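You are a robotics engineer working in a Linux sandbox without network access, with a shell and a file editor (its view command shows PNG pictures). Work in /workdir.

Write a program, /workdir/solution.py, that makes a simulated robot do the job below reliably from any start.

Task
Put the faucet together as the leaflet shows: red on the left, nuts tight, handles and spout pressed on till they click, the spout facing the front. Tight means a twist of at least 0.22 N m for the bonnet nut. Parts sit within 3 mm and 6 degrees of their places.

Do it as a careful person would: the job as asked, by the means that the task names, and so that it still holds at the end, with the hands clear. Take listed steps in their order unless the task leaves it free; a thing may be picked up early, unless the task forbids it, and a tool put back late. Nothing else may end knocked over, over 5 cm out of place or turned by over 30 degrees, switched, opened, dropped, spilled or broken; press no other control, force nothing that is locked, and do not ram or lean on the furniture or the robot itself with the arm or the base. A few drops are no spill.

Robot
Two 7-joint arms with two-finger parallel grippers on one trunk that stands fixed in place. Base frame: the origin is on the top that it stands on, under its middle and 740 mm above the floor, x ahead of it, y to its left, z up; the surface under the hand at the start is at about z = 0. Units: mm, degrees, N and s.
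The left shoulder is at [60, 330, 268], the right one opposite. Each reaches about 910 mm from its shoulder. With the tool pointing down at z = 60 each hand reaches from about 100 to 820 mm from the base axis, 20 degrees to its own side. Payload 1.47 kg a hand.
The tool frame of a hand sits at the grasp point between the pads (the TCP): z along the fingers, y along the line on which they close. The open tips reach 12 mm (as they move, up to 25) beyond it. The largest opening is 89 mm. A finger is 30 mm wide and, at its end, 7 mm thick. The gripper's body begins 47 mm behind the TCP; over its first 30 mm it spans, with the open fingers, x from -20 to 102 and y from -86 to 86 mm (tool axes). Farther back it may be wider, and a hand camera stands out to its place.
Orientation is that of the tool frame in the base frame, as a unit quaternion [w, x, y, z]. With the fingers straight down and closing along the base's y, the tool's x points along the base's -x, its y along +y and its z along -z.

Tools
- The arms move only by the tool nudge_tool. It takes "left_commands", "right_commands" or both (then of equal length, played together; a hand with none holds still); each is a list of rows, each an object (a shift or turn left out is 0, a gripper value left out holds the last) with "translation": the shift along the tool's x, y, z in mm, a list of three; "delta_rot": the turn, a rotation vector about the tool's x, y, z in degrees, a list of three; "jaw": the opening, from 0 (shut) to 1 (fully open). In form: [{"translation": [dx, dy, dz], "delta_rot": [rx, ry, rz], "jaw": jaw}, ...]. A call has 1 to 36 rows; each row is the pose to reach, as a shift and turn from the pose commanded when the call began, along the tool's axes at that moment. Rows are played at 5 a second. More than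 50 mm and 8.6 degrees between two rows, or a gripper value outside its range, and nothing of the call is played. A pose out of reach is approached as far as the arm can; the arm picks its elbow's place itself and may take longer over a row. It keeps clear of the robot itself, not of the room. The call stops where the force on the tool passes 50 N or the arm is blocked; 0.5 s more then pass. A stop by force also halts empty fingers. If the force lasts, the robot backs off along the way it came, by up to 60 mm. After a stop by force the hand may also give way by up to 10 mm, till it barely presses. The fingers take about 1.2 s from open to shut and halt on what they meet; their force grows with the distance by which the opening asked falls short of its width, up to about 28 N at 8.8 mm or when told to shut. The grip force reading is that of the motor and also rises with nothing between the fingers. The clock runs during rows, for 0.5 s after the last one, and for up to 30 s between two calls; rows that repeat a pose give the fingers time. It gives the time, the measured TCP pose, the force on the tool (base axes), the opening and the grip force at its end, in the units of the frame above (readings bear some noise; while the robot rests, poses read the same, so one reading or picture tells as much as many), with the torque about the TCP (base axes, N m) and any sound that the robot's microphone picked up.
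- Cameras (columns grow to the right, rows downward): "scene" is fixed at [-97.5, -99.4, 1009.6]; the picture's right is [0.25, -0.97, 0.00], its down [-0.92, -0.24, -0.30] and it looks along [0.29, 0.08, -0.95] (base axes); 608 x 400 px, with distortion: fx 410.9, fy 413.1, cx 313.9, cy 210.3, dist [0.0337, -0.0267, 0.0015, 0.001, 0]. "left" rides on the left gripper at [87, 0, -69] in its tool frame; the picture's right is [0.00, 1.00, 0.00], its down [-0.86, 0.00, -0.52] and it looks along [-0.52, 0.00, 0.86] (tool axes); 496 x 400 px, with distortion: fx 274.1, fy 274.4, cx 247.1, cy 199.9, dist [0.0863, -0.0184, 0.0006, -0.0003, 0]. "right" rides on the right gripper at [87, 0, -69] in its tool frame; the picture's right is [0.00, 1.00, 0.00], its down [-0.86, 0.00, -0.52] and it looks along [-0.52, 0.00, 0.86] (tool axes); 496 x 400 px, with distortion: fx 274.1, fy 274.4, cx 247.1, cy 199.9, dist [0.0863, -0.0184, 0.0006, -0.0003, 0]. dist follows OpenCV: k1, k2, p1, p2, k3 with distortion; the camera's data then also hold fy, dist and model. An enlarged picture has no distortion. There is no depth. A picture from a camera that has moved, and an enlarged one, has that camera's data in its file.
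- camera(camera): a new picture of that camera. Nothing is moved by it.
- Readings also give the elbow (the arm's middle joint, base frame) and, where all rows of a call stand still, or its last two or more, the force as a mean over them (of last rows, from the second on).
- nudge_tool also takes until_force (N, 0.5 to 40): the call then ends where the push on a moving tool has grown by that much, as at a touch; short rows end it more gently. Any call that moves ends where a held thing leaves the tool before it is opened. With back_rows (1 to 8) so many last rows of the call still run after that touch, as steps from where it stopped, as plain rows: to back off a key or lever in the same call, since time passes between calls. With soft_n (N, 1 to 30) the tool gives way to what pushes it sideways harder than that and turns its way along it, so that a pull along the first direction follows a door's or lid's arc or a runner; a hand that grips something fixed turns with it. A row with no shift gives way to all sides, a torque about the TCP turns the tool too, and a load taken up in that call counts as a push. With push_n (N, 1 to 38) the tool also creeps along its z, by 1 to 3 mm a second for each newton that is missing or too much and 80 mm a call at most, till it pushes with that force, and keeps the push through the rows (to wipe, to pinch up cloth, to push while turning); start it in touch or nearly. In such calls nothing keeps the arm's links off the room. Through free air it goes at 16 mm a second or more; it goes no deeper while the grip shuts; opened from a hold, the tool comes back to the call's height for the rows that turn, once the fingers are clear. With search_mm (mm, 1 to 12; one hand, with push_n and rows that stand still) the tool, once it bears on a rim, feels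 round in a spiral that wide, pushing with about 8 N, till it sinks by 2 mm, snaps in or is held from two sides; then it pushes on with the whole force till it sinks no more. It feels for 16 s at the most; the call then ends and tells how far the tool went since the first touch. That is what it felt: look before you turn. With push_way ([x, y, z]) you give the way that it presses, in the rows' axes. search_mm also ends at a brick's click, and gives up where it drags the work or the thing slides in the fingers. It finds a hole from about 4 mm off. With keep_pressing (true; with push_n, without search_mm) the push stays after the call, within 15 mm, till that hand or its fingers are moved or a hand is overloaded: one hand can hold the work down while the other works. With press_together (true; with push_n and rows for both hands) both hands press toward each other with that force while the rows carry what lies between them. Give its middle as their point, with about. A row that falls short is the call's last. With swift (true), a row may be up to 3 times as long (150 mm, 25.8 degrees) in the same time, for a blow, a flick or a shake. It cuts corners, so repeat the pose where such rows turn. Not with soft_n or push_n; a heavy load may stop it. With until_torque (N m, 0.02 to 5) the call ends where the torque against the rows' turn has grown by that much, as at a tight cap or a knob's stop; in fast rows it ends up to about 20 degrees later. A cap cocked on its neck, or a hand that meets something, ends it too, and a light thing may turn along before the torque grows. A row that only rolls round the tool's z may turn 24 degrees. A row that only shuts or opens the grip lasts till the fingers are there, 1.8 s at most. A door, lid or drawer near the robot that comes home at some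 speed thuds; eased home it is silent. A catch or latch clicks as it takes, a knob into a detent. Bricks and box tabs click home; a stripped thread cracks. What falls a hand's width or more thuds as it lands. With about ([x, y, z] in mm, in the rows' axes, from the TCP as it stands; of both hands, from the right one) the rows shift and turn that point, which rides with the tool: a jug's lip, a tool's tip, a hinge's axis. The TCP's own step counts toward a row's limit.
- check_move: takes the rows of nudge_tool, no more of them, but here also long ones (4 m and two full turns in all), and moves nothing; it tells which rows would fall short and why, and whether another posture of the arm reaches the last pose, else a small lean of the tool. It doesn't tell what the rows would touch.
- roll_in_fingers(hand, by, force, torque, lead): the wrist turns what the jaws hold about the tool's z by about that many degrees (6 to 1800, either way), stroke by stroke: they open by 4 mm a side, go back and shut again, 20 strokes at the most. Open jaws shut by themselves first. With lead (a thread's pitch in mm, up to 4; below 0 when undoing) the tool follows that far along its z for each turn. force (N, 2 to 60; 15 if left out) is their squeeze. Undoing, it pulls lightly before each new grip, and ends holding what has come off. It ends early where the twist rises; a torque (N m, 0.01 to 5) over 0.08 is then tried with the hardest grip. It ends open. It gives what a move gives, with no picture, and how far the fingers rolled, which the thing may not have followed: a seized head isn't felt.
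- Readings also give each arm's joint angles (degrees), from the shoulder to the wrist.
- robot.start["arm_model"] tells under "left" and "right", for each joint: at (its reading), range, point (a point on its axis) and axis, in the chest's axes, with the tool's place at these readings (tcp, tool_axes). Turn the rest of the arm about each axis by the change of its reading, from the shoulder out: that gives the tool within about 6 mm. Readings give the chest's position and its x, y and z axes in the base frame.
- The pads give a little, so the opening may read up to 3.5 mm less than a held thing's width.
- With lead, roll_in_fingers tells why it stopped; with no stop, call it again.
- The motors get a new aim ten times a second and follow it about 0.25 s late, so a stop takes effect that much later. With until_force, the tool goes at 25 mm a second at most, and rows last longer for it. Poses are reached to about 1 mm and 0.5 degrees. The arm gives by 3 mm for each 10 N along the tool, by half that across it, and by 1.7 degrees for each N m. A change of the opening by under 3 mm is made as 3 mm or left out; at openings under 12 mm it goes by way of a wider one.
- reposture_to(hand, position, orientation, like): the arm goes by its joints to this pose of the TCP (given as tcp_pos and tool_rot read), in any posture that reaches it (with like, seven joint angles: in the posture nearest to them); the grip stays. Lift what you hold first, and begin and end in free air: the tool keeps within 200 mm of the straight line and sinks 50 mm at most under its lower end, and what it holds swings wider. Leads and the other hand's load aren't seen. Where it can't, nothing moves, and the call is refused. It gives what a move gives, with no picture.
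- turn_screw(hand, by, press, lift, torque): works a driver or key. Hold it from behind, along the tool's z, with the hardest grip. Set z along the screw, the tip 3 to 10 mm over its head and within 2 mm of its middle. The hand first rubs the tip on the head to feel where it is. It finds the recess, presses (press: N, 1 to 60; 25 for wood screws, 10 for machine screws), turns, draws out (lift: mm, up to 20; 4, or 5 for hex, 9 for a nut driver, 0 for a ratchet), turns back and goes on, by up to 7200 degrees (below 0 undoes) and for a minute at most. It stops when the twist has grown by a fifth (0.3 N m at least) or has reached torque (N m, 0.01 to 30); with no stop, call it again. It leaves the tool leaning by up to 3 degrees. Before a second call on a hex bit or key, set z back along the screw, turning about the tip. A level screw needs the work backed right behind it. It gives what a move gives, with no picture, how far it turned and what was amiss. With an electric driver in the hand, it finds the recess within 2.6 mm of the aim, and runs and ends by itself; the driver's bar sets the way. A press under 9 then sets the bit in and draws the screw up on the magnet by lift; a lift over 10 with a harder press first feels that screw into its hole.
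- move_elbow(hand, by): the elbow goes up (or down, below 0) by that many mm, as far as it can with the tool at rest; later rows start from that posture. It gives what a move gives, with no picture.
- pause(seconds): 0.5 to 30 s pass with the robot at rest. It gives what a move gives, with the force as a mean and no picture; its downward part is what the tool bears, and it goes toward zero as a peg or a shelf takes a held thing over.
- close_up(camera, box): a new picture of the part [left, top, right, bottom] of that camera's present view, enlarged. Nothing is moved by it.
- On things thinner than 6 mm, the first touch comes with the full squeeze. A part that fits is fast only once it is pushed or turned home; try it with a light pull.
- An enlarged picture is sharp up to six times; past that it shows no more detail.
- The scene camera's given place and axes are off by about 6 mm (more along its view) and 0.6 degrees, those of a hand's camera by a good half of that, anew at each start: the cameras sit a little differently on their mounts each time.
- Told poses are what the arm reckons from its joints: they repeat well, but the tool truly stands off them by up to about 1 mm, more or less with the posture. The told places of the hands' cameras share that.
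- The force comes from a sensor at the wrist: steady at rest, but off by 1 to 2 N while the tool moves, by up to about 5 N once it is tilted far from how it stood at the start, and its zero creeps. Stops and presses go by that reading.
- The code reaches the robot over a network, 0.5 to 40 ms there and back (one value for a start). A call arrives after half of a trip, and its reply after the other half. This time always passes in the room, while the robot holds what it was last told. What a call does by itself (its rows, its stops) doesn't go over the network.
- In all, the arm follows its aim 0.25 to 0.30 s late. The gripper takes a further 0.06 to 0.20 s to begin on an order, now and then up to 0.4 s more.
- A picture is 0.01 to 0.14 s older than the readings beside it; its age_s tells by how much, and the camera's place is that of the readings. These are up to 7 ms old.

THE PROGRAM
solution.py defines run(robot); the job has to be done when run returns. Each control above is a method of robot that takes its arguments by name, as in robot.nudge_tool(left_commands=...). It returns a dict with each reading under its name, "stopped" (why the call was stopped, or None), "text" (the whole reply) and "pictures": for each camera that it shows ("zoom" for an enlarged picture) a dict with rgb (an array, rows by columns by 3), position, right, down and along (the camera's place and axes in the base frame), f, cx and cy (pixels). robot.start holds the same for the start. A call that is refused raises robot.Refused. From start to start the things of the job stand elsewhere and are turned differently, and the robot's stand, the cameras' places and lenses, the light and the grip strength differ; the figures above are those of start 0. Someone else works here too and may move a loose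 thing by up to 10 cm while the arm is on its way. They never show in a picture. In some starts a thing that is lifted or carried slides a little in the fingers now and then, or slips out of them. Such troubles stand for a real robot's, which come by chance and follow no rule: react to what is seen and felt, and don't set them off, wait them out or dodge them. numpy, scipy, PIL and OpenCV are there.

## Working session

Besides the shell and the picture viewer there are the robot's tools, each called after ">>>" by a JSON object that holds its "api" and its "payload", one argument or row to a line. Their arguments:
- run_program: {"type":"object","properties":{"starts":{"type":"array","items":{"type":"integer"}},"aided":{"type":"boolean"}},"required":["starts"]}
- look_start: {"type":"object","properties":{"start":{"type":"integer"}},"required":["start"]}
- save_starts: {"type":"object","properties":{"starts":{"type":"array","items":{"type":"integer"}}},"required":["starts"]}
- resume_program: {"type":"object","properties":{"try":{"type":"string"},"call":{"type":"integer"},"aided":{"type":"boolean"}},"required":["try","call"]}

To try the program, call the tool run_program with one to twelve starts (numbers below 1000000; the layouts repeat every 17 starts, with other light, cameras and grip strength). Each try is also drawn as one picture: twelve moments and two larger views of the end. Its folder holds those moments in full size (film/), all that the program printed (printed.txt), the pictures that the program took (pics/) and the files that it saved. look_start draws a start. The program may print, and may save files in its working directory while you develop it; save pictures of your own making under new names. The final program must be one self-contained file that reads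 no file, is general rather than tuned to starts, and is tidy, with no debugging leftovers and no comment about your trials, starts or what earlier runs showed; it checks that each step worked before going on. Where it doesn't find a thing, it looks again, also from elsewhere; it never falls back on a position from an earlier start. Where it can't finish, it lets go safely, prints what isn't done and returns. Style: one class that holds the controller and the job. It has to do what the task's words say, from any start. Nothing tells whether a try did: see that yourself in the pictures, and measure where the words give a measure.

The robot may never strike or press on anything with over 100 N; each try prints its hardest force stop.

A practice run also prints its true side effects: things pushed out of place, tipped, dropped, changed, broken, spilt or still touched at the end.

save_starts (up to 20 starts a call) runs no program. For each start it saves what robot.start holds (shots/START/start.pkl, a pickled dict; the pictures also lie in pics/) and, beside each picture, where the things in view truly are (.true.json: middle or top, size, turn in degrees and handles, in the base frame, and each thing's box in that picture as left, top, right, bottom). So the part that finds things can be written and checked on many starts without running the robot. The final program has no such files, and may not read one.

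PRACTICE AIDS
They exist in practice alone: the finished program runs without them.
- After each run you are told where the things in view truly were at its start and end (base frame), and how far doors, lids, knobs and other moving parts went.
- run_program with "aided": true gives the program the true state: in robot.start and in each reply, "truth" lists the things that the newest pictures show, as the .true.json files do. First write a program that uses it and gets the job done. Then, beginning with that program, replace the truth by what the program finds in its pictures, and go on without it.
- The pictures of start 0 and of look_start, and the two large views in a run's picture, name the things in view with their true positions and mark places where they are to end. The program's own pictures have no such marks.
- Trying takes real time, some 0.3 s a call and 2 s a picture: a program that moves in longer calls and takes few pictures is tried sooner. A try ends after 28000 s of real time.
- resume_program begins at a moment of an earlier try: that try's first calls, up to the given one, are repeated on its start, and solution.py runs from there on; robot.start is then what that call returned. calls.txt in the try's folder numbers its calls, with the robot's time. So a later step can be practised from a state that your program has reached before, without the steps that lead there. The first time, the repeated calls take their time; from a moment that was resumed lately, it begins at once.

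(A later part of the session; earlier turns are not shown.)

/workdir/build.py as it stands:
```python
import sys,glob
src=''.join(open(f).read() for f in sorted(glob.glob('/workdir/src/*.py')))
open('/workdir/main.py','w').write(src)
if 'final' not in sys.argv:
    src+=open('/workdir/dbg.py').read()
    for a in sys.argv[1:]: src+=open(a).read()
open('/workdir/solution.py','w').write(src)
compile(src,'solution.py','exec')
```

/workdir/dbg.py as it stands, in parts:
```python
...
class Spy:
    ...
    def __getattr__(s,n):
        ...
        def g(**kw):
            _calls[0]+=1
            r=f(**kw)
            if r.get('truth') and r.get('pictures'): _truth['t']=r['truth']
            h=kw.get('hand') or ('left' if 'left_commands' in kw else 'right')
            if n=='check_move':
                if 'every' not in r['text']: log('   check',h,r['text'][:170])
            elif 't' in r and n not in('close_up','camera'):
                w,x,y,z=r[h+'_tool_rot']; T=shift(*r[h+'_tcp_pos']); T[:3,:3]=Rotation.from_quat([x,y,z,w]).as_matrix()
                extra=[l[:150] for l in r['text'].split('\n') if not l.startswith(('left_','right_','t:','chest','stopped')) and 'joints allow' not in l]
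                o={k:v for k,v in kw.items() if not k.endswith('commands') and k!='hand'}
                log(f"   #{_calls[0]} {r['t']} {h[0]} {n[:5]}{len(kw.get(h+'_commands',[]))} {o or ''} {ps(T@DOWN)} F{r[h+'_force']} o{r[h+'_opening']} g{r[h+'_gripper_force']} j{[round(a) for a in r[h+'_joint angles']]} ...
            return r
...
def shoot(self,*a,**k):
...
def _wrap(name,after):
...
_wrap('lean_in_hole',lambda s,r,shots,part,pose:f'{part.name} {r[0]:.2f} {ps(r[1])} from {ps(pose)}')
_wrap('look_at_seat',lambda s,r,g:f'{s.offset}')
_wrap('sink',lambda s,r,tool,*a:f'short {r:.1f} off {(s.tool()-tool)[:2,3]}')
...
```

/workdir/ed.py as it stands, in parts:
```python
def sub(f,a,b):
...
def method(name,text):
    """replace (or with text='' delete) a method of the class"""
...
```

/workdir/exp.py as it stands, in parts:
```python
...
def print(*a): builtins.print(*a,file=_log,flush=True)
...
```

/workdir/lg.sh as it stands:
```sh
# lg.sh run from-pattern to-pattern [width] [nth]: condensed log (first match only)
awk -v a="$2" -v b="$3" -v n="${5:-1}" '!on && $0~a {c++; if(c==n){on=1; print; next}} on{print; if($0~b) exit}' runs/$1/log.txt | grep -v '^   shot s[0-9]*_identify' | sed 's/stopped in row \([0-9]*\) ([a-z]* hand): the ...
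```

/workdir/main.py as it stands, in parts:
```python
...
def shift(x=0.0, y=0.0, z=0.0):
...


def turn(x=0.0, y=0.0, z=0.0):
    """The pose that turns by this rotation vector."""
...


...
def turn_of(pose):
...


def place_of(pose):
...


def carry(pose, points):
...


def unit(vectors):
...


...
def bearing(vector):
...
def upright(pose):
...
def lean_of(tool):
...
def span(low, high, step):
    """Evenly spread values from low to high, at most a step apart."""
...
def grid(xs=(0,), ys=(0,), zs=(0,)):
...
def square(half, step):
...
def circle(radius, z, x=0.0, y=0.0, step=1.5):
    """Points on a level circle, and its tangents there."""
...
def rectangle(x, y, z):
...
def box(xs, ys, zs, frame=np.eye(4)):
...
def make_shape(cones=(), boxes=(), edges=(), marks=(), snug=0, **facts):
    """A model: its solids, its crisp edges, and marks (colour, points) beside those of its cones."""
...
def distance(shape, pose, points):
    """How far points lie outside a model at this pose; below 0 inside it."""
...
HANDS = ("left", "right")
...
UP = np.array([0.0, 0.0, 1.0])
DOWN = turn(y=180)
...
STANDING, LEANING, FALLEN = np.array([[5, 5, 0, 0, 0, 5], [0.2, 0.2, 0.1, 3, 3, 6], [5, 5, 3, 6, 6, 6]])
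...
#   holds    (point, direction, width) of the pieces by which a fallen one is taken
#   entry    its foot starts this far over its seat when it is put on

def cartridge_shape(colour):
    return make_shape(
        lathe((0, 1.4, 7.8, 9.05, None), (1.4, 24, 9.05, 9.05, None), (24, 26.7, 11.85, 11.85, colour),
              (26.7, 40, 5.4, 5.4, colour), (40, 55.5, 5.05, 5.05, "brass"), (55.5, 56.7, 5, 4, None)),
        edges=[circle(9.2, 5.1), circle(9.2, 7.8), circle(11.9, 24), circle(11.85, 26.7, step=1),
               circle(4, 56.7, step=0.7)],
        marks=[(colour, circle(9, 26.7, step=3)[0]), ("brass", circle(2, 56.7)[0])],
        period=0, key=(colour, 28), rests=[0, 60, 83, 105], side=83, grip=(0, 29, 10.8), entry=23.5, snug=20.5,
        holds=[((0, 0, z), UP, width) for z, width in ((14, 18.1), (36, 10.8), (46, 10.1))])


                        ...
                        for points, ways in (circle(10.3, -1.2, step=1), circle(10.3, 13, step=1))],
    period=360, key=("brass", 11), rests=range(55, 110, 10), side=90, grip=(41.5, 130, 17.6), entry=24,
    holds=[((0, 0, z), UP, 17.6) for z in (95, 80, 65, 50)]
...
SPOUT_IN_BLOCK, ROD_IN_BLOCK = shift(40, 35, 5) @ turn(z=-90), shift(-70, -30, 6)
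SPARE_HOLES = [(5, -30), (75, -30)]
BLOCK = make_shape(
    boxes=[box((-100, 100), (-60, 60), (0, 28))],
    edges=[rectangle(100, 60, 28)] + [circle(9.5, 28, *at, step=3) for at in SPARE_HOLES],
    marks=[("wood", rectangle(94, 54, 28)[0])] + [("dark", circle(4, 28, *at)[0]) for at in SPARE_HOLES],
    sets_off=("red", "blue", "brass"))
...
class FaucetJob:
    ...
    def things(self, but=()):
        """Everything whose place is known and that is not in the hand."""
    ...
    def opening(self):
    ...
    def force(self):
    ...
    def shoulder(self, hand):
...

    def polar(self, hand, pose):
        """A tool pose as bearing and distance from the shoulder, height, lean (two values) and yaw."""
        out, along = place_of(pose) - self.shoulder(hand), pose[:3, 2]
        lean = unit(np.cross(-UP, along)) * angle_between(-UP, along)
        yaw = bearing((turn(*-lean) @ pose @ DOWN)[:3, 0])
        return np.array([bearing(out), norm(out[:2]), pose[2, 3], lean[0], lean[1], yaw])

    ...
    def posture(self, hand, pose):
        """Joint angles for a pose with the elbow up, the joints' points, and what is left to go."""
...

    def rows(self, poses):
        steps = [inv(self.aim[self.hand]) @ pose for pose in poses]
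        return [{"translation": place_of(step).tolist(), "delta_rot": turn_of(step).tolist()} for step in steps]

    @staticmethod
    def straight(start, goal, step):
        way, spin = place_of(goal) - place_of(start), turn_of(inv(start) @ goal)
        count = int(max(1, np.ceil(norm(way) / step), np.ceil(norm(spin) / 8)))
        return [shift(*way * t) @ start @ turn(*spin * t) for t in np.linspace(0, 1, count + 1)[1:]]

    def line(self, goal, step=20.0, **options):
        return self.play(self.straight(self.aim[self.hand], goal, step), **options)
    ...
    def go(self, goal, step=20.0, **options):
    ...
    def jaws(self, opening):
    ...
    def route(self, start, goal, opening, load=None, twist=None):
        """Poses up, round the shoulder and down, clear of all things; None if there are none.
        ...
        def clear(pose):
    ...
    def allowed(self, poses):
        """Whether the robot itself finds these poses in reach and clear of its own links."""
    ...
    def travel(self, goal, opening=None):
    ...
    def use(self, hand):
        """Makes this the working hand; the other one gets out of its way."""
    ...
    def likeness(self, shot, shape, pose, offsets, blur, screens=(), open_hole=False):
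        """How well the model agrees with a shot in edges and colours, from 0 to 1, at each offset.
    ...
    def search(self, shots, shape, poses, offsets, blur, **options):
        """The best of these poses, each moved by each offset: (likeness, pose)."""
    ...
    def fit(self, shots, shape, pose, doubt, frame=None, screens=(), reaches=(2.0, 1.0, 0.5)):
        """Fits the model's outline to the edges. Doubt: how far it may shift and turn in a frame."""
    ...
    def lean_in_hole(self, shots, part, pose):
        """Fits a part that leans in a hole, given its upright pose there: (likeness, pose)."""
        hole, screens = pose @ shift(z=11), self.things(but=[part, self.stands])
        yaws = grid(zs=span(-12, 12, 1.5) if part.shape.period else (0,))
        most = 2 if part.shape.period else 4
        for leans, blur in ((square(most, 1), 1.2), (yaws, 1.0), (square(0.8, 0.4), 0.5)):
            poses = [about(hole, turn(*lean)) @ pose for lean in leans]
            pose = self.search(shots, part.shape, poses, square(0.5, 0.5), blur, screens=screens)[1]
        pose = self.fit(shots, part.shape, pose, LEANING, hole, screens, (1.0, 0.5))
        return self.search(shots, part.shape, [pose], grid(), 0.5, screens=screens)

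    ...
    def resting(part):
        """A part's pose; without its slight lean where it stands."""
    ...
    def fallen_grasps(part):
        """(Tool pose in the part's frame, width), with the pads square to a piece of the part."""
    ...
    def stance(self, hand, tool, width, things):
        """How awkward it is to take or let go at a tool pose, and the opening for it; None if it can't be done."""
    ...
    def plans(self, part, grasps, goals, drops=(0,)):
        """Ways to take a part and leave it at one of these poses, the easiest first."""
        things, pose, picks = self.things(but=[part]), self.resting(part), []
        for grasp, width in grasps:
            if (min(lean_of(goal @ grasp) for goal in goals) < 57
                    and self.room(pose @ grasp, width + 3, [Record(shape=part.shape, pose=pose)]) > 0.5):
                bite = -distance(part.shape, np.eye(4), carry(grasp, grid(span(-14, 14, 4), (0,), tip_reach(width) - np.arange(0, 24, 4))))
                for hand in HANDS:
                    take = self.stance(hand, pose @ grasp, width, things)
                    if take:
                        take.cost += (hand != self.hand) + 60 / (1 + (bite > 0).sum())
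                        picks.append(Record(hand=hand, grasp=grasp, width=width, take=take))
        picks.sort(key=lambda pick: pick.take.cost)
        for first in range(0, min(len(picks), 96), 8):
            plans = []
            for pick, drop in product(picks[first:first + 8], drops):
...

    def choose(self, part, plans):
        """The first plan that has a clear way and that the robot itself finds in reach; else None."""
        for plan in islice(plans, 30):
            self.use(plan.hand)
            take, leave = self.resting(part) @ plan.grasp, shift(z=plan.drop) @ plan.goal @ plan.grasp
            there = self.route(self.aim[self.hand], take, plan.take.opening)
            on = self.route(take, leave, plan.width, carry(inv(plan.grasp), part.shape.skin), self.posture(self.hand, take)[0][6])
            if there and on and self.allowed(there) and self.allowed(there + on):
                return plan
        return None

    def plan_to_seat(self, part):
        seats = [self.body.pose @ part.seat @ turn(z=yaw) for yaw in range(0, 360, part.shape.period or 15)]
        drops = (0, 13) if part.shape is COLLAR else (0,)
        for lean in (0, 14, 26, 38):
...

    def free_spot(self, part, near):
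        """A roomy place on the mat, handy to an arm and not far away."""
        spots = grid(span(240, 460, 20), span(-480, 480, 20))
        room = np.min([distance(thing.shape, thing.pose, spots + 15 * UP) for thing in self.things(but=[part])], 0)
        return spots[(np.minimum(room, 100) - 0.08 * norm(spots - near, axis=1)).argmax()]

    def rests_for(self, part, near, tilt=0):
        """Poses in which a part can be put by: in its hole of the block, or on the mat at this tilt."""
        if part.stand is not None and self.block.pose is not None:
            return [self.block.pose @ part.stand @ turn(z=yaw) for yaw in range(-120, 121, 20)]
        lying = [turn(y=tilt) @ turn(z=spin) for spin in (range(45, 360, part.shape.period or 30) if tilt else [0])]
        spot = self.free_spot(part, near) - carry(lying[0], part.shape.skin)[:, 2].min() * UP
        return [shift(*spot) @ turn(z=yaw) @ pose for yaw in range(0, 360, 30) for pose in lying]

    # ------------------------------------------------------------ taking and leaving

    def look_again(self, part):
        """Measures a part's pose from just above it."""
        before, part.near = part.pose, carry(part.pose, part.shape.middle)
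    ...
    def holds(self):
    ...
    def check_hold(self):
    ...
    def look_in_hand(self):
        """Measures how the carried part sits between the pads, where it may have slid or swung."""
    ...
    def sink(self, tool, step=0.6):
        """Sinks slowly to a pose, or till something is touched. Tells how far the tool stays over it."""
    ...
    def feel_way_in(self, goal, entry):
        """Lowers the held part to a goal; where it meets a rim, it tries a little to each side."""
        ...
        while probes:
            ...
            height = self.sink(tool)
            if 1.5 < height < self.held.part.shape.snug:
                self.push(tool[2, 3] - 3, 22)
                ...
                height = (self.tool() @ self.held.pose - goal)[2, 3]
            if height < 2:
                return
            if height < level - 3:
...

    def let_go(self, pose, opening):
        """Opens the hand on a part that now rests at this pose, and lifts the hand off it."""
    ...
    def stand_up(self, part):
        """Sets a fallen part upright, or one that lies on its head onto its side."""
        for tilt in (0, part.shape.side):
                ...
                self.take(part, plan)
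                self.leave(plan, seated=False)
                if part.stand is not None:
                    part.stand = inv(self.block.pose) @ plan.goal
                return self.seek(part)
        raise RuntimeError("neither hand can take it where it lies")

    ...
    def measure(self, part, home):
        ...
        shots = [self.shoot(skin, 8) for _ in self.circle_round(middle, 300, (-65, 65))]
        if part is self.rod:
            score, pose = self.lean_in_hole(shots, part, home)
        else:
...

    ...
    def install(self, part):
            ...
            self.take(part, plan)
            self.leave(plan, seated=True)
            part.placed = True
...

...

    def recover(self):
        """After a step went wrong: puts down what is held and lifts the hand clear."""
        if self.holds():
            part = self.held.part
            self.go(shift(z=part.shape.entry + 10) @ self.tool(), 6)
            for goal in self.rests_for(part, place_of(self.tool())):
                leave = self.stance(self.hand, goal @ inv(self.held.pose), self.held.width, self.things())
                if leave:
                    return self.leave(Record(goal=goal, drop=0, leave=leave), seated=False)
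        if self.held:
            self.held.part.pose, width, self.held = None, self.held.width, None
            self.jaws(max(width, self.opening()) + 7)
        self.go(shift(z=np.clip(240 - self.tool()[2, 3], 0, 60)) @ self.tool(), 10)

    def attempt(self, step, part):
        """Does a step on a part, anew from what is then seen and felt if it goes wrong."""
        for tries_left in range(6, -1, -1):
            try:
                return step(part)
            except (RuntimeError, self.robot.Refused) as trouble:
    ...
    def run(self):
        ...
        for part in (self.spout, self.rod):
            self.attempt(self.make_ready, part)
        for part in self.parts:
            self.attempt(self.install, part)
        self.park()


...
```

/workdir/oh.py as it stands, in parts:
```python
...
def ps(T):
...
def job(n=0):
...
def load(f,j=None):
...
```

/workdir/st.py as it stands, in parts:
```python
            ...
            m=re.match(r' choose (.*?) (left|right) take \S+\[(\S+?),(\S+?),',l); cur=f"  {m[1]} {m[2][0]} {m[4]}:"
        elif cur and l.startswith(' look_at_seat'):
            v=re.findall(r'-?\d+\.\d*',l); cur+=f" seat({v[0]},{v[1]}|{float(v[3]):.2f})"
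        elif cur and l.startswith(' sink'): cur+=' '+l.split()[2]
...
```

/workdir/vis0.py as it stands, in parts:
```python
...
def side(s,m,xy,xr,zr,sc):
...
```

View /workdir/v/m.png

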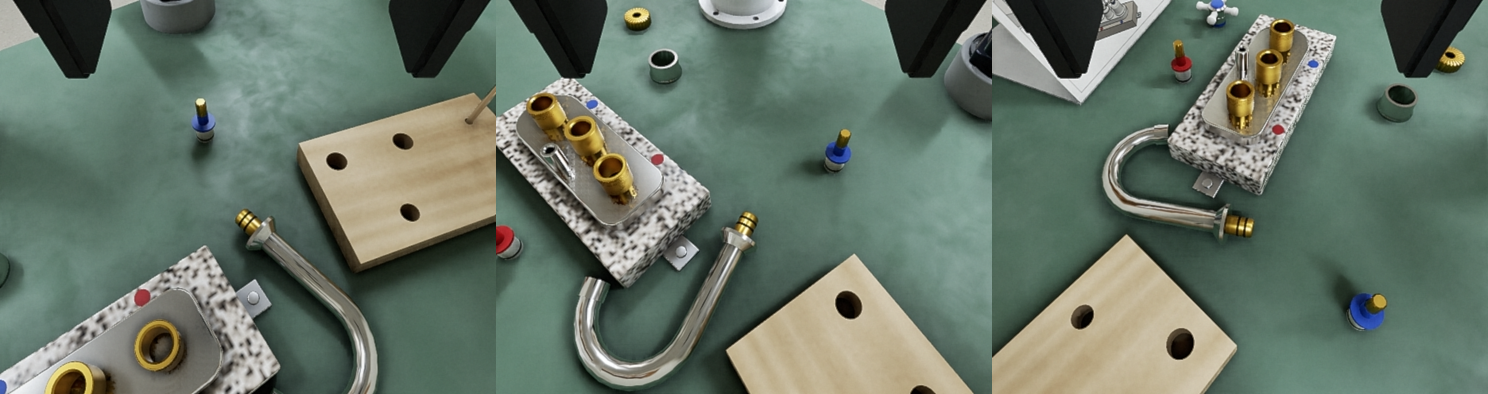

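```bash
cd /workdir && ls runs/019_start5 | grep png | tail -12 | tr '\n' ' '; cat t4.py | head -40; python3 - <<'E'
from oh import *
j=job()
s=load('runs/019_start7/s076',j)
print([t for t in s.truth if 'spout' in str(t)][:2])
shots=[load('runs/019_start7/s07%d'%k,j) for k in (6,7,8)]
pose=j.fit(shots,BLOCK,j.block.pose,STANDING); print(ps(pose),ps(j.block.pose))
for at in [(40,35),(5,-30),(75,-30)]:
    best=[]
    for r in np.arange(7.5,10.6,.25):
        sh=make_shape(boxes=[box((-100,100),(-60,60),(0,28))],edges=[circle(r,28,*at,step=1)])
        sc,p=j.search([shots[0],shots[2]],sh,[pose],square(2,.25),.5); best.append((sc,r,place_of(inv(pose)@p)))
    print(at,max(best,key=lambda b:b[0]))
E
```

```text
s136_measure_spout.png s137_measure_spout.png s138_measure_spout.png s139_glance.png s140_look_again_lift_rod.png s141_held_shots.png s142_held_shots.png s143_held_shots.png s144_held_shots.png s145_look_at_seat_lift_rod.png s146_measure_lift_rod.png s147_measure_lift_rod.png from oh import *
import re
j=job()
T=open('v/truth.txt').read().split('START ')[1:]
for n in map(int,sys.argv[1:]):
  txt=T[n]
  rows=[(m[1],eval(m[2]),float(m[3]),int(m[4])) for m in re.finditer(r'    ([a-z ]+) (\[.*?\]) \[.*?\] (\S+) (\d+)',txt)]
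  for t in j.parts+[j.block,j.leaflet]: t.pose=None
  for name,c,yaw,tilt in rows:
    if name=='drilled block': j.block.pose=shift(*c[:2])@turn(z=yaw); j.spout.pose=j.block.pose@SPOUT_IN_BLOCK; j.rod.pose=j.block.pose@ROD_IN_BLOCK
    elif name=='leaflet': j.leaflet.pose=shift(*c[:2])@turn(z=yaw+90)@shift(-96)
    elif name not in('faucet spout','lift rod'):
        p=next(p for p in j.parts if name in p.name and p.pose is None); p.pose=shift(*c[:2])@turn(z=yaw)
  j.body.pose=shift(370,-50)
  j.hand='left'
  for part in j.parts:
    t=time.time()
    seats=[j.body.pose@part.seat@turn(z=yaw) for yaw in range(0,360,part.shape.period or 15)]
    for lean in (0,14,26,38):
        r=next(j.plans(part,j.upright_grasps(part.shape,lean),seats,(0,11) if part.shape is COLLAR else (0,)),None)
        if r: break
    print(part.name,r and f'{r.hand} take {ps(j.resting(part)@r.grasp@DOWN)} {r.take.cost:.1f} o{r.take.opening} leave {ps(r.goal@r.grasp@DOWN)} {r.leave.cost:.1f} o{r.leave.opening} drop {r.drop}',round(time.time()-t,1))
    part.pose=seats[0]
[{'name': 'spout collar', 'centre': [230.0, -305.0, 12.0], 'size': [39.0, 39.0, 24.0], 'yaw': 83.0, 'tilt': 0, 'foot_top_z': [0.0, 24.0]}, {'name': 'faucet spout', 'centre': [396.0, -120.0, 13.0], 'size': [34.0, 113.0, 158.0], 'yaw': -175.0, 'tilt': 94, 'foot_top_z': [-9.0, 36.0]}]
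[367.5,64.1,0.0][0.0,0.0,-105.0] [368.7,63.2,0.0][0.0,0.0,-104.9]
(40, 35) (np.float64(0.9841688003119686), np.float64(8.0), array([ 0.06, -0.24,  0.  ]))
(5, -30) (np.float64(0.49469024694062397), np.float64(9.5), array([0.9, 0.5, 0. ]))
(75, -30) (np.float64(0.9877567597801544), np.float64(9.5), array([0.24, 0.06, 0.  ]))
```

```bash
cd /workdir && python3 - <<'E'
from ed import *
sub('a','entry=23.5, snug=20.5,','entry=23.5, snug=22.2,')
sub('a','''period=360, key=("brass", 11), rests=range(55, 110, 10), side=90,''','''period=360, key=("brass", 11), rests=range(55, 110, 10), side=94,''')
sub('a','''    edges=[rectangle(100, 60, 28)] + [circle(9.5, 28, *at, step=3) for at in SPARE_HOLES],''',
'''    edges=[rectangle(100, 60, 28), circle(8, 28, *SPOUT_IN_BLOCK[:2, 3]), circle(3.5, 28, *ROD_IN_BLOCK[:2, 3], step=1)]
    + [circle(9.5, 28, *at, step=3) for at in SPARE_HOLES],''')
sub('a','''#   entry    its foot starts this far over its seat when it is put on
''','''#   entry    its foot starts this far over its seat when it is put on
#   snug     from this far over its seat it has to be pushed
''')
sub('b','''    def polar(self''','''    def from_trunk(self, point):
        """The level direction from the nearer shoulder to a point."""
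        return unit((point - self.shoulder("left" if point[1] > 0 else "right")) * (1, 1, 0))

    def polar(self''')
method('choose','''
    def choose(self, part, plans):
        """The first plan that has a clear way and that the robot itself finds in reach, with a margin; else None."""
        for plan in islice(plans, 30):
            self.use(plan.hand)
            take, leave = self.resting(part) @ plan.grasp, shift(z=plan.drop) @ plan.goal @ plan.grasp
            take = shift(*-8 * self.from_trunk(place_of(take))) @ take
            there = self.route(self.aim[self.hand], take, plan.take.opening)
            on = self.route(take, leave, plan.width, carry(inv(plan.grasp), part.shape.skin),
                            self.posture(self.hand, take)[0][6])
            if there and on and self.allowed(there + on[:4]) and self.allowed(there + on):
                return plan
        return None
''')
method('rests_for','''
    def rests_for(self, part, near, tilt=0):
        """Poses in which a part can be put by: upright, or on its side with its top toward the robot."""
        if part.stand is not None and not tilt:
            yaws = range(-120, 121, 20) if self.block.pose is not None else ()
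            return [self.block.pose @ part.stand @ turn(z=yaw) for yaw in yaws]
        spins = {0: range(0, 360, 30), 90: range(45, 360, 90), 360: (90, 270)}[part.shape.period] if tilt else [0]
        lying = [turn(y=tilt) @ turn(z=spin) @ shift(*-part.shape.middle) for spin in spins]
        spot = self.free_spot(part, near) - carry(lying[0], part.shape.skin)[:, 2].min() * UP
        yaws = bearing(-self.from_trunk(spot)) + (span(-60, 60, 30) if tilt else span(0, 330, 30))
        return [shift(*spot) @ turn(z=yaw) @ pose for yaw in yaws for pose in lying]
''')
method('free_spot','''
    def free_spot(self, part, near):
        """A roomy place on the mat, handy to an arm and not far away."""
        spots = grid(span(260, 480, 20), span(-500, 500, 20))
        room = np.min([distance(thing.shape, thing.pose, spots + 15 * UP) for thing in self.things(but=[part])], 0)
        out = np.min([norm((spots - self.shoulder(hand))[:, :2], axis=1) for hand in HANDS], 0)
        merit = np.minimum(room - part.shape.radius, 90) - 0.06 * norm(spots - near, axis=1) - 0.2 * abs(out - 400)
        return spots[merit.argmax()]
''')
sub('e','''take.cost += (hand != self.hand) + 60 / (1 + (bite > 0).sum())''','''lever = norm(carry(grasp, 14 * UP) - part.shape.middle)
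                        take.cost += (hand != self.hand) + 60 / (1 + (bite > 0).sum()) + 0.05 * lever''')
method('look_at_seat','''
    def look_at_goal(self, goal, base):
        """The held part's goal on a base as seen from just above, which makes up for the errors of this posture."""
        part, tool, top = self.held.part, self.tool(), base.shape.skin[:, 2].max()
        guides = [base] + [under for under in self.parts[:4] if under.done and norm((under.pose - goal)[:2, 3]) < 10]
        shot = self.shoot(grid(goal[0, 3], goal[1, 3], (top - 6, top + 34)), 22)
        screens = self.things(but=[self.stands]) + [Record(shape=part.shape, pose=tool @ self.held.pose)]
        offsets = square(2.4, 0.15) if base is self.body else square(5, 0.25)
        scores = sum(self.likeness(shot, guide.shape, guide.pose, offsets, 0.3, screens) for guide in guides)
        return shift(*offsets[(scores - 0.06 * (norm(offsets, axis=1) / offsets.max()) ** 2).argmax()]) @ goal
''')
sub('f','''            if 1.5 < height < self.held.part.shape.snug:''','''            if 1.0 < height < self.held.part.shape.snug:''')
sub('f','''            if height < 2:
                return''','''            if height < 2.8:
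                return''')
method('leave','''
    def leave(self, plan, base):
        """Carries the held part to its goal, on a base or else on the mat, and lets go of it there."""
        part = self.held.part
        self.go(shift(z=part.shape.entry + 6) @ self.tool(), 6)
        self.check_hold()
        self.travel(shift(z=part.shape.entry + 50) @ plan.goal @ inv(self.held.pose))
        self.look_in_hand()
        self.unloaded = self.force()
        if base:
            self.feel_way_in(shift(z=plan.drop) @ self.look_at_goal(plan.goal, base), part.shape.entry - plan.drop)
        else:
            self.go(shift(z=20) @ plan.goal @ inv(self.held.pose), 10)
            self.sink(shift(z=-2) @ plan.goal @ inv(self.held.pose))
        self.let_go(plan.goal, plan.leave.opening)

    def put_by(self, plan):
        part = self.held.part
        in_hole = part.stand is not None and upright(plan.goal)
        self.leave(plan, self.block if in_hole else None)
        if in_hole:
            part.stand = inv(self.block.pose) @ plan.goal
''')
sub('f','''                self.leave(plan, seated=False)
                if part.stand is not None:
                    part.stand = inv(self.block.pose) @ plan.goal
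''','''                self.put_by(plan)
''')
sub('f','"""Sets a fallen part upright, or one that lies on its head onto its side."""','"""Sets a fallen part upright, or else lays it down so that this can be done next."""')
sub('f','self.leave(plan, seated=True)','self.leave(plan, self.body)')
sub('f','''        if part is self.rod:
            score, pose = self.lean_in_hole(shots, part, home)''','''        if part.stand is not None:
            score, pose = self.lean_in_hole(shots, part, home)''')
sub('d','most = 2 if part.shape.period else 4','most = 3 if part.shape.period else 4')
method('recover','''
    def recover(self):
        """After a step went wrong: puts down what is held and lifts the hand clear."""
        if self.held and not self.holds():
            self.held.part.pose, width, self.held = None, self.held.width, None
            self.jaws(max(width, self.opening()) + 7)
        lift = shift(z=np.clip(240 - self.tool()[2, 3], 0, 60)) @ self.tool()
        if self.line(lift, 6)["short"]:
            self.go(shift(*30 * self.from_trunk(place_of(lift))) @ lift, 6)
        if self.held:
            goals = self.rests_for(self.held.part, place_of(lift))
            goals += self.rests_for(self.held.part, place_of(lift), self.held.part.shape.side) + [self.held.part.pose]
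            for goal in goals:
                tool = goal @ inv(self.held.pose)
                leave = lean_of(tool) < 57 and self.stance(self.hand, tool, self.held.width, self.things())
                if leave:
                    return self.put_by(Record(goal=goal, drop=0, leave=leave))
            raise RuntimeError("there is no place to put it down")
''')
method('attempt','''
    def attempt(self, step, thing):
        """Does a step on a thing, anew from what is then seen and felt if it goes wrong. Tells if it worked."""
        for failures in range(8):
            try:
                if failures:
                    self.recover()
                step(thing)
                return True
            except (RuntimeError, self.robot.Refused) as trouble:
                print(f"{thing.name}: {trouble}")
        return False
''')
sub('f','''            self.attempt(self.make_ready, part)
        for part in self.parts:
            self.attempt(self.install, part)''','''            assert self.attempt(self.make_ready, part)
        for part in self.parts:
            assert self.attempt(self.install, part)''')
sub('/workdir/dbg.py',"_wrap('look_at_seat',lambda s,r,g:f'{s.offset}')","_wrap('look_at_goal',lambda s,r,g,b:f'{(r-g)[0,3]:.2f} {(r-g)[1,3]:.2f}')")
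sub('/workdir/st.py','''l.startswith(' look_at_seat'):
            v=re.findall(r'-?\\d+\\.\\d*',l); cur+=f" seat({v[0]},{v[1]}|{float(v[3]):.2f})"''','''l.startswith(' look_at_goal'):
            v=l.split(); cur+=f" seat({v[1]},{v[2]})"''')
E
cat > t6.py <<'E'
from oh import *
j=job()
s=load('runs/019_start7/s078',j)
P=shift(309.2,-101.8,18.1); P[:3,:3]=Rotation.from_euler('xyz',[-94.8,-1.4,-75.1],degrees=True).as_matrix()
part=j.spout; part.pose=P
for k in range(2):
  for tilt in (0,94):
    t=time.time()
    r=next(j.plans(part,j.fallen_grasps(part),j.rests_for(part,place_of(part.pose),tilt)),None)
    print(tilt,r and f'{r.hand} take {ps(j.resting(part)@r.grasp@DOWN)} {r.take.cost:.1f} o{r.take.opening} leave {ps(r.goal@r.grasp@DOWN)} {r.leave.cost:.1f} o{r.leave.opening} goal {ps(r.goal)} grasp {ps(r.grasp)}',round(time.time()-t,1))
    if r: part.pose=r.goal; break
E
python3 t6.py
```

```text
0 left take [366.7,-86.1,33.5][-2.0,44.8,13.5] 19.5 o39.6 leave [408.9,27.2,63.1][0.0,-50.0,-144.9] 11.3 o39.6 goal [392.2,15.5,5.0][0.0,0.0,125.1] grasp [-0.0,-20.4,58.1][180.0,50.0,-90.0] 5.1
0 right take [392.2,15.5,116.8][0.0,-0.0,-54.9] 5.4 o39.6 leave [392.2,15.5,116.8][0.0,-0.0,-134.9] 0.0 o39.6 goal [392.2,15.5,5.0][0.0,0.0,45.1] grasp [0.0,0.0,111.8][180.0,0.0,-0.0] 69.5
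```

```bash
cd /workdir && sed -n 158,175p runs/019_start7/log.txt | cut -c1-210
```

```text
     lift rod [355.6,141.8,6.0][-2.4,3.4,-100.5] (297.8s)
   #121 227.8 r nudge27  [174.2,-754.9,339.7][0.0,-0.0,134.8] F[-0.4,0.8,-0.6] o88.8 g0.0 j[-8,-16,-58,106,-14,82,-18]  
   #122 229.8 r repos0 {'position': [173.92724689932095,-754.9047863186735,339.895],'orientation': [-1.5231194854899203e-17,0.9236713333711616,-0.3831856833290362,-3.6771357189844957e-17],'like': [-74.991500689
   check left left hand would fall short: row 15, 16, 17, 18 (row 15: joint 7 at its end (1 is at the shoulder); short by 7.0 mm and 36.0 degrees; another posture of the arm reaches th
   check left left hand would fall short: row 15, 16, 17, 18 (row 15: joint 7 at its end (1 is at the shoulder); short by 7.0 mm and 36.0 degrees; another posture of the arm reaches th
   check left left hand would fall short: row 15, 16, 17, 18 (row 15: joint 7 at its end (1 is at the shoulder); short by 8.0 mm and 36.0 degrees; another posture of the arm reaches th
   check left left hand would fall short: row 15, 16, 17, 18 (row 15: joint 7 at its end (1 is at the shoulder); short by 8.0 mm and 36.0 degrees; another posture of the arm reaches th
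   check left left hand would fall short: row 16, 17, 18, 19 (row 16: joint 7 at its end (1 is at the shoulder); short by 7.0 mm and 40.0 degrees; another posture of the arm reaches th
   check left left hand would fall short: row 16, 17, 18, 19 (row 16: joint 7 at its end (1 is at the shoulder); short by 7.0 mm and 40.0 degrees; another posture of the arm reaches th
   check left left hand would fall short: row 16, 17, 18, 19 (row 16: joint 7 at its end (1 is at the shoulder); short by 8.0 mm and 39.0 degrees; another posture of the arm reaches th
   check left left hand would fall short: row 16, 17, 18, 19 (row 16: joint 7 at its end (1 is at the shoulder); short by 8.0 mm and 39.0 degrees; another posture of the arm reaches th
   check left left hand would fall short: row 15, 16, 17, 18 (row 15: joint 7 at its end (1 is at the shoulder); short by 7.0 mm and 36.0 degrees; another posture of the arm reaches th
   check left left hand would fall short: row 15, 16, 17, 18 (row 15: joint 7 at its end (1 is at the shoulder); short by 7.0 mm and 36.0 degrees; another posture of the arm reaches th
   check left left hand would fall short: row 15, 16, 17, 18 (row 15: joint 7 at its end (1 is at the shoulder); short by 7.0 mm and 37.0 degrees; another posture of the arm reaches th
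   check left left hand would fall short: row 15, 16, 17, 18 (row 15: joint 7 at its end (1 is at the shoulder); short by 7.0 mm and 37.0 degrees; another posture of the arm reaches th
   check left left hand would fall short: row 16, 17, 18, 19 (row 16: joint 7 at its end (1 is at the shoulder); short by 8.0 mm and 42.0 degrees; another posture of the arm reaches th
   check left left hand would fall short: row 16, 17, 18, 19 (row 16: joint 7 at its end (1 is at the shoulder); short by 8.0 mm and 42.0 degrees; another posture of the arm reaches th
 choose none (41.2s)
```

```bash
cd /workdir && python3 - <<'E'
from ed import *
method('rows','''
    def rows(self, poses):
        """Poses as rows of a call. Their turns count on past half a turn."""
        rows, last = [], np.zeros(3)
        for pose in poses:
            step = inv(self.aim[self.hand]) @ pose
            spin = turn_of(step)
            last = spin if norm(spin - last) < 180 else spin - 360 * unit(spin)
            rows.append({"translation": place_of(step).tolist(), "delta_rot": last.tolist()})
        return rows
''')
sub('/workdir/dbg.py',"o={k:v for k,v in kw.items() if not k.endswith('commands') and k!='hand'}","o={k:v for k,v in kw.items() if not k.endswith('commands') and k not in('hand','position','orientation','like')}")
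E
python3 build.py
```

```text
(no output)
```

>>> {"api": "run_program", "payload": {
  "starts": [7,9,11,13],
  "aided": true
}}

```text
start 7: the program ran to its end; ended at 1558 s after 768 calls; force stops 0; side effects: none; picture: runs/021_start7/film.png
truly, at the start (base frame, mm): hot cartridge middle [465.0, -241.0, 28.0], turned -5.0 degrees; trim bell middle [361.0, -614.0, 18.0], turned 125.0 degrees; cold cartridge middle [209.0, -79.0, 28.0], turned -103.0 degrees; trim bell middle [286.0, -708.0, 18.0], turned -22.0 degrees; spout collar middle [230.0, -305.0, 12.0], turned 83.0 degrees; lift rod middle [358.0, 137.0, 66.0], turned -105.0 degrees; bonnet nut middle [191.0, -405.0, 7.0], turned -78.0 degrees; hot handle middle [490.0, -541.0, 16.0], turned 14.0 degrees; bonnet nut middle [251.0, -460.0, 7.0], turned -103.0 degrees; cold handle middle [478.0, -352.0, 16.0], turned -80.0 degrees; faucet spout middle [396.0, -120.0, 13.0], turned -175.0 degrees; drilled block middle [367.0, 64.0, 14.0], turned -105.0 degrees
truly, at the end (base frame, mm): hot cartridge middle [370.0, -199.0, 73.0], turned 10.0 degrees; trim bell middle [370.0, -198.0, 62.0], turned -100.0 degrees; trim bell middle [370.0, -301.0, 62.0], turned 114.0 degrees; spout collar middle [364.0, -251.0, 56.0], turned 124.0 degrees; lift rod middle [394.0, -252.0, 104.0], turned -155.0 degrees; hot handle middle [370.0, -199.0, 101.0], turned 0.0 degrees; cold handle middle [370.0, -301.0, 101.0], turned -91.0 degrees; faucet spout middle [324.0, -250.0, 125.0], turned -91.0 degrees
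spout collar: a move ended early: stopped in row 7 (left hand): the held thing left the tool; the commanded pose is now the measured one
lift rod: the hand met something on its way down

start 9: the program ran to its end; ended at 2210 s after 746 calls; force stops 0; side effects: none; picture: runs/021_start9/film.png
truly, at the start (base frame, mm): hot cartridge middle [442.0, -30.0, 12.0], turned -36.0 degrees; trim bell middle [260.0, -515.0, 18.0], turned -112.0 degrees; cold cartridge middle [286.0, -157.0, 28.0], turned -171.0 degrees; trim bell middle [139.0, -106.0, 18.0], turned 63.0 degrees; spout collar middle [557.0, -331.0, 12.0], turned 22.0 degrees; lift rod middle [335.0, 228.0, 66.0], turned -62.0 degrees; bonnet nut middle [222.0, -317.0, 7.0], turned -48.0 degrees; hot handle middle [436.0, -501.0, 16.0], turned -157.0 degrees; bonnet nut middle [295.0, -382.0, 7.0], turned -17.0 degrees; cold handle middle [405.0, -348.0, 16.0], turned -81.0 degrees; faucet spout middle [415.0, -29.0, 20.0], turned 47.0 degrees; leaflet middle [633.0, -46.0, 133.0], turned -90.0 degrees; drilled block middle [391.0, 182.0, 14.0], turned -62.0 degrees
truly, at the end (base frame, mm): hot cartridge middle [370.0, -99.0, 73.0], turned 34.0 degrees; trim bell middle [260.0, -515.0, 18.0], turned -112.0 degrees; cold cartridge middle [88.0, -3.0, 12.0], turned -40.0 degrees; trim bell middle [139.0, -106.0, 18.0], turned 63.0 degrees; spout collar middle [557.0, -331.0, 12.0], turned 22.0 degrees; lift rod middle [344.0, 228.0, 66.0], turned -65.0 degrees; bonnet nut middle [222.0, -317.0, 7.0], turned -48.0 degrees; bonnet nut middle [295.0, -382.0, 7.0], turned -17.0 degrees; cold handle middle [405.0, -348.0, 16.0], turned -81.0 degrees; faucet spout middle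 [458.0, 200.0, 84.0], turned 170.0 degrees; drilled block middle [401.0, 180.0, 14.0], turned -65.0 degrees
spout: it is no longer where it was
spout: it is not in sight
spout: it is no longer where it was
spout: it is not in sight
spout: it is not in sight
cold cartridge: a move ended early: stopped in row 7 (left hand): the held thing left the tool; the commanded pose is now the measured one
cold cartridge: neither hand can take it where it lies
cold cartridge: neither hand can take it where it lies
cold cartridge: neither hand can take it where it lies
cold cartridge: neither hand can take it where it lies
cold cartridge: neither hand can take it where it lies
cold cartridge: neither hand can take it where it lies
cold cartridge: neither hand can take it where it lies
CRASH AssertionError

start 11: the program ran to its end; ended at 297 s after 116 calls; force stops 0; side effects: none; picture: runs/021_start11/film.png
truly, at the start (base frame, mm): hot cartridge middle [473.0, 349.0, 28.0], turned -152.0 degrees; trim bell middle [581.0, -219.0, 18.0], turned -176.0 degrees; cold cartridge middle [274.0, 97.0, 28.0], turned 44.0 degrees; trim bell middle [347.0, -323.0, 18.0], turned -4.0 degrees; spout collar middle [181.0, -304.0, 12.0], turned 5.0 degrees; lift rod middle [323.0, 413.0, 66.0], turned -90.0 degrees; bonnet nut middle [259.0, -120.0, 7.0], turned -92.0 degrees; hot handle middle [448.0, -251.0, 16.0], turned -93.0 degrees; bonnet nut middle [235.0, -226.0, 7.0], turned -128.0 degrees; cold handle middle [396.0, -147.0, 16.0], turned -81.0 degrees; faucet spout middle [407.0, 148.0, 41.0], turned -163.0 degrees; leaflet middle [614.0, 62.0, 133.0], turned -83.0 degrees; drilled block middle [355.0, 341.0, 14.0], turned -90.0 degrees
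truly, at the end (base frame, mm): hot cartridge middle [473.0, 349.0, 28.0], turned -152.0 degrees; trim bell middle [581.0, -219.0, 18.0], turned -176.0 degrees; cold cartridge middle [274.0, 97.0, 28.0], turned 44.0 degrees; trim bell middle [347.0, -323.0, 18.0], turned -4.0 degrees; spout collar middle [181.0, -304.0, 12.0], turned 5.0 degrees; lift rod middle [323.0, 413.0, 66.0], turned -90.0 degrees; bonnet nut middle [259.0, -120.0, 7.0], turned -92.0 degrees; hot handle middle [448.0, -251.0, 16.0], turned -93.0 degrees; bonnet nut middle [235.0, -226.0, 7.0], turned -128.0 degrees; cold handle middle [396.0, -147.0, 16.0], turned -81.0 degrees; faucet spout middle [407.0, 148.0, 41.0], turned -163.0 degrees; leaflet middle [614.0, 62.0, 133.0], turned -83.0 degrees; drilled block middle [355.0, 341.0, 14.0], turned -90.0 degrees
spout: neither hand can take it where it lies
spout: neither hand can take it where it lies
spout: neither hand can take it where it lies
spout: neither hand can take it where it lies
spout: neither hand can take it where it lies
spout: neither hand can take it where it lies
spout: neither hand can take it where it lies
spout: neither hand can take it where it lies
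CRASH AssertionError

start 13: the program ran to its end; ended at 343 s after 128 calls; force stops 0; side effects: none; picture: runs/021_start13/film.png
truly, at the start (base frame, mm): hot cartridge middle [184.0, 246.0, 28.0], turned 72.0 degrees; trim bell middle [86.0, -198.0, 18.0], turned -160.0 degrees; cold cartridge middle [69.0, 218.0, 28.0], turned -155.0 degrees; trim bell middle [141.0, 49.0, 18.0], turned -43.0 degrees; spout collar middle [180.0, 151.0, 12.0], turned 137.0 degrees; lift rod middle [260.0, 482.0, 66.0], turned -74.0 degrees; bonnet nut middle [292.0, -67.0, 7.0], turned -94.0 degrees; hot handle middle [383.0, -236.0, 16.0], turned -74.0 degrees; bonnet nut middle [272.0, -137.0, 7.0], turned -150.0 degrees; cold handle middle [363.0, -145.0, 16.0], turned -47.0 degrees; faucet spout middle [373.0, 373.0, 28.0], turned -13.0 degrees; leaflet middle [595.0, 170.0, 133.0], turned -93.0 degrees; drilled block middle [305.0, 424.0, 14.0], turned -74.0 degrees
truly, at the end (base frame, mm): hot cartridge middle [184.0, 246.0, 28.0], turned 72.0 degrees; trim bell middle [86.0, -198.0, 18.0], turned -160.0 degrees; cold cartridge middle [69.0, 218.0, 28.0], turned -155.0 degrees; trim bell middle [141.0, 49.0, 18.0], turned -43.0 degrees; spout collar middle [180.0, 151.0, 12.0], turned 137.0 degrees; lift rod middle [260.0, 482.0, 66.0], turned -74.0 degrees; bonnet nut middle [292.0, -67.0, 7.0], turned -94.0 degrees; bonnet nut middle [272.0, -137.0, 7.0], turned -150.0 degrees; cold handle middle [363.0, -145.0, 16.0], turned -47.0 degrees; faucet spout middle [373.0, 373.0, 28.0], turned -13.0 degrees; leaflet middle [595.0, 170.0, 133.0], turned -93.0 degrees; drilled block middle [305.0, 424.0, 14.0], turned -74.0 degrees
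spout: neither hand can take it where it lies
spout: neither hand can take it where it lies
spout: neither hand can take it where it lies
spout: neither hand can take it where it lies
spout: neither hand can take it where it lies
spout: neither hand can take it where it lies
spout: neither hand can take it where it lies
spout: neither hand can take it where it lies
CRASH AssertionError
```

```bash
cd /workdir; python3 st.py 021; for s in 9 11 13; do echo == $s; grep -n "fallen_pose\|^ choose\|^ !look_again\|locate spout [0-9]\|lean_in_hole spout\|^ !seek" runs/021_start$s/log.txt | head -24 | cut -c1-190; done; grep -c "check " runs/021_start1[13]/log.txt
```

```text
021_start11
021_start13
021_start7
  spout l 44.8: seat(-0.75,0.50) 20.5 21.4 20.7 20.3 19.9 4.7 5.0 5.8 6.5 4.4 6.2 3.3 3.2 4.2 0.6 
  hot cartridge r 0.0: seat(-0.15,-0.15) 16.1 
  cold cartridge r -0.0: seat(-0.75,-0.60) 20.3 
  hot bonnet nut r -14.0: seat(-0.45,0.00) -0.5 
  cold bonnet nut r -26.0: seat(-0.75,0.00) -0.6 
  hot trim bell r -0.0: seat(0.15,-0.15) -0.6 
  cold trim bell r -0.0: seat(0.15,-0.60) -0.9 
  spout collar l -14.0: !leave: a move ended early: stopped in row 7 (left hand): the held thi
  spout collar l -0.0: seat(0.30,0.00) -1.3 
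  hot handle r 0.0: seat(-0.60,0.00) -0.2 
  cold handle r -0.0: seat(-1.20,-0.90) -0.1 
  spout r -0.0: seat(0.45,0.15) 0.8 
  lift rod r -0.0: !take: the hand met something on its way down
  lift rod r -0.0: seat(0.45,-0.30) -0.5 
021_start9
  spout l -10.5: !take: it is no longer where it was
  spout r -13.8: !take: it is no longer where it was
  spout r 15.4: seat(-0.50,1.00) -0.9 
  hot cartridge l 42.8: 2.5 
  hot cartridge l -0.0: seat(0.30,0.15) 20.3 
  cold cartridge l -0.0: !leave: a move ended early: stopped in row 7 (left hand): the held thi
== 9
26: lean_in_hole spout 0.15 [441.4,161.4,5.0][-0.8,4.2,-163.5] from [441.3,162.4,5.0][0.0,0.0,-151.9] (4.9s)
51: lean_in_hole spout 0.15 [439.8,165.8,5.0][-3.7,1.0,-150.1] from [441.5,163.5,5.0][0.0,0.0,-151.9] (7.2s)
89: lean_in_hole spout 0.13 [441.3,160.6,5.0][-0.4,3.8,-164.9] from [441.2,161.8,5.0][0.0,0.0,-152.1] (7.4s)
144: locate spout 0.22 [451.3,-15.3,11.5][28.0,-28.2,-97.6] from [451.3,-14.5,11.8][28.1,-27.9,-97.6] (1.8s)
145: locate spout 0.25 [453.8,-18.7,10.6][-49.0,-59.3,6.0] from [453.5,-17.5,10.3][-47.4,-59.1,4.8] (1.6s)
146: locate spout 0.25 [453.5,-18.0,12.1][16.4,-67.5,-65.8] from [453.2,-17.1,10.9][15.0,-67.0,-64.0] (0.8s)
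147: fallen_pose spout [454. -12.  16.] 0.25 [453.5,-18.0,12.1][16.4,-67.5,-65.8] (72.0s)
154: locate spout 0.42 [363.4,42.6,4.7][66.4,7.7,8.9] from [364.5,41.6,1.5][63.5,12.0,6.2] (0.7s)
155: locate spout 0.20 [369.4,29.2,15.9][-89.0,3.4,-45.9] from [369.6,29.8,15.7][-87.7,6.2,-46.4] (0.7s)
156: locate spout 0.17 [369.5,30.2,23.8][78.2,-5.6,140.0] from [370.4,29.7,23.7][78.1,-5.9,140.5] (0.7s)
157: fallen_pose spout [366.  36.   8.] 0.42 [363.4,42.6,4.7][66.4,7.7,8.9] (49.8s)
165: fallen_pose hot cartridge [442. -28.  16.] 0.73 [426.4,-53.8,8.4][3.9,82.7,62.5] (8.3s)
184: lean_in_hole spout 0.07 [442.7,162.5,5.0][2.4,-1.8,-140.6] from [441.3,161.5,5.0][0.0,0.0,-152.1] (4.1s)
191: lean_in_hole spout 0.00 [437.4,161.5,5.1][-3.7,-3.7,-164.0] from [439.9,162.4,5.0][0.0,0.0,-152.1] (3.7s)
198: locate spout 0.26 [364.0,28.3,9.4][48.7,-61.6,165.9] from [364.0,29.4,9.8][47.9,-62.0,166.4] (0.7s)
199: locate spout 0.40 [363.2,42.1,3.5][66.3,5.9,9.7] from [364.6,41.9,2.1][64.8,7.1,8.4] (0.7s)
200: locate spout 0.41 [363.1,40.8,2.2][42.1,-49.7,54.1] from [364.2,40.8,0.8][41.9,-49.4,53.2] (0.6s)
201: fallen_pose spout [366.  40.  16.] 0.41 [363.1,40.8,2.2][42.1,-49.7,54.1] (39.7s)
208: locate spout 0.04 [388.0,211.9,54.0][97.5,31.4,-52.6] from [389.3,210.8,54.4][97.2,28.8,-54.3] (0.7s)
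209: locate spout 0.01 [391.9,191.7,-6.9][25.7,-49.8,-173.5] from [395.6,194.8,-7.4][24.8,-47.2,-174.2] (0.5s)
210: locate spout 0.14 [364.0,220.0,-33.0][-20.5,-5.7,-60.8] from [365.6,213.1,-34.0][-21.0,-8.5,-59.5] (0.5s)
211: fallen_pose spout [394. 196.  32.] 0.14 [364.0,220.0,-33.0][-20.5,-5.7,-60.8] (35.9s)
218: locate spout 0.23 [367.2,-99.7,61.6][-48.5,-74.4,52.9] from [367.4,-99.8,62.2][-50.3,-74.3,54.7] (0.9s)
219: locate spout 0.17 [379.0,-97.2,59.9][-69.9,-26.8,93.1] from [378.4,-96.8,59.3][-69.9,-27.4,92.5] (0.9s)
== 11
28: lean_in_hole spout 0.08 [392.8,300.1,5.0][-3.1,3.6,-169.8] from [393.2,300.9,5.0][0.0,0.0,-179.9] (4.0s)
57: lean_in_hole spout 0.04 [392.3,301.9,5.0][1.7,2.6,179.7] from [391.8,302.8,5.0][0.0,0.0,-179.9] (6.0s)
84: lean_in_hole spout 0.10 [390.2,299.8,5.0][-1.2,-2.9,178.3] from [391.8,301.1,5.0][0.0,0.0,-179.8] (5.5s)
91: lean_in_hole spout 0.12 [390.2,303.9,5.0][2.6,3.6,172.8] from [389.0,303.1,5.0][0.0,0.0,-179.9] (7.3s)
139: locate spout 0.59 [400.7,232.3,1.0][-82.9,-47.0,-163.7] from [401.3,232.7,1.4][-81.8,-47.1,-164.6] (0.8s)
140: locate spout 0.54 [401.3,229.7,-6.2][-70.3,-23.3,-165.9] from [402.9,230.1,-4.2][-69.9,-8.8,-161.4] (1.2s)
141: locate spout 0.59 [400.7,232.3,1.1][-82.9,-47.0,-163.7] from [401.3,232.7,1.5][-81.8,-47.2,-164.6] (0.6s)
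142: fallen_pose spout [406. 228.  32.] 0.59 [400.7,232.3,1.1][-82.9,-47.0,-163.7] (50.6s)
158: choose none (0.5s)
159: choose none (1.7s)
163: choose none (0.7s)
164: choose none (1.8s)
168: choose none (1.1s)
169: choose none (1.2s)
173: choose none (0.6s)
174: choose none (1.8s)
178: choose none (0.9s)
179: choose none (1.0s)
183: choose none (0.5s)
184: choose none (0.9s)
188: choose none (0.4s)
189: choose none (1.4s)
193: choose none (1.1s)
194: choose none (1.0s)
== 13
56: lean_in_hole spout 0.07 [352.0,394.6,5.0][-2.2,4.1,-166.4] from [351.3,395.5,5.0][0.0,0.0,-164.6] (7.1s)
78: lean_in_hole spout 0.07 [350.5,394.1,5.0][-4.8,3.3,-159.4] from [350.7,394.6,5.0][0.0,0.0,-164.6] (6.0s)
91: lean_in_hole spout 0.05 [349.7,395.8,5.0][1.9,-4.3,-153.2] from [350.2,397.0,5.0][0.0,0.0,-164.6] (6.7s)
141: locate spout 0.50 [375.6,291.1,6.6][51.0,3.0,143.0] from [375.2,291.5,7.8][50.3,2.8,142.6] (1.3s)
142: locate spout 0.49 [372.5,287.7,16.2][74.7,-28.0,158.9] from [373.5,286.8,17.4][75.8,-27.1,158.8] (0.7s)
143: locate spout 0.61 [371.9,285.2,22.3][97.3,-25.1,151.8] from [372.7,284.9,21.4][96.6,-25.7,152.5] (0.8s)
144: fallen_pose spout [378. 292.  16.] 0.61 [371.9,285.2,22.3][97.3,-25.1,151.8] (69.5s)
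160: choose none (0.2s)
161: choose none (3.3s)
165: choose none (0.4s)
166: choose none (9.3s)
170: choose none (0.4s)
171: choose none (4.8s)
175: choose none (0.4s)
176: choose none (4.9s)
180: choose none (0.2s)
181: choose none (3.2s)
185: choose none (0.3s)
186: choose none (4.5s)
190: choose none (0.3s)
191: choose none (4.4s)
195: choose none (0.4s)
196: choose none (5.2s)
runs/021_start11/log.txt:0
runs/021_start13/log.txt:0
```

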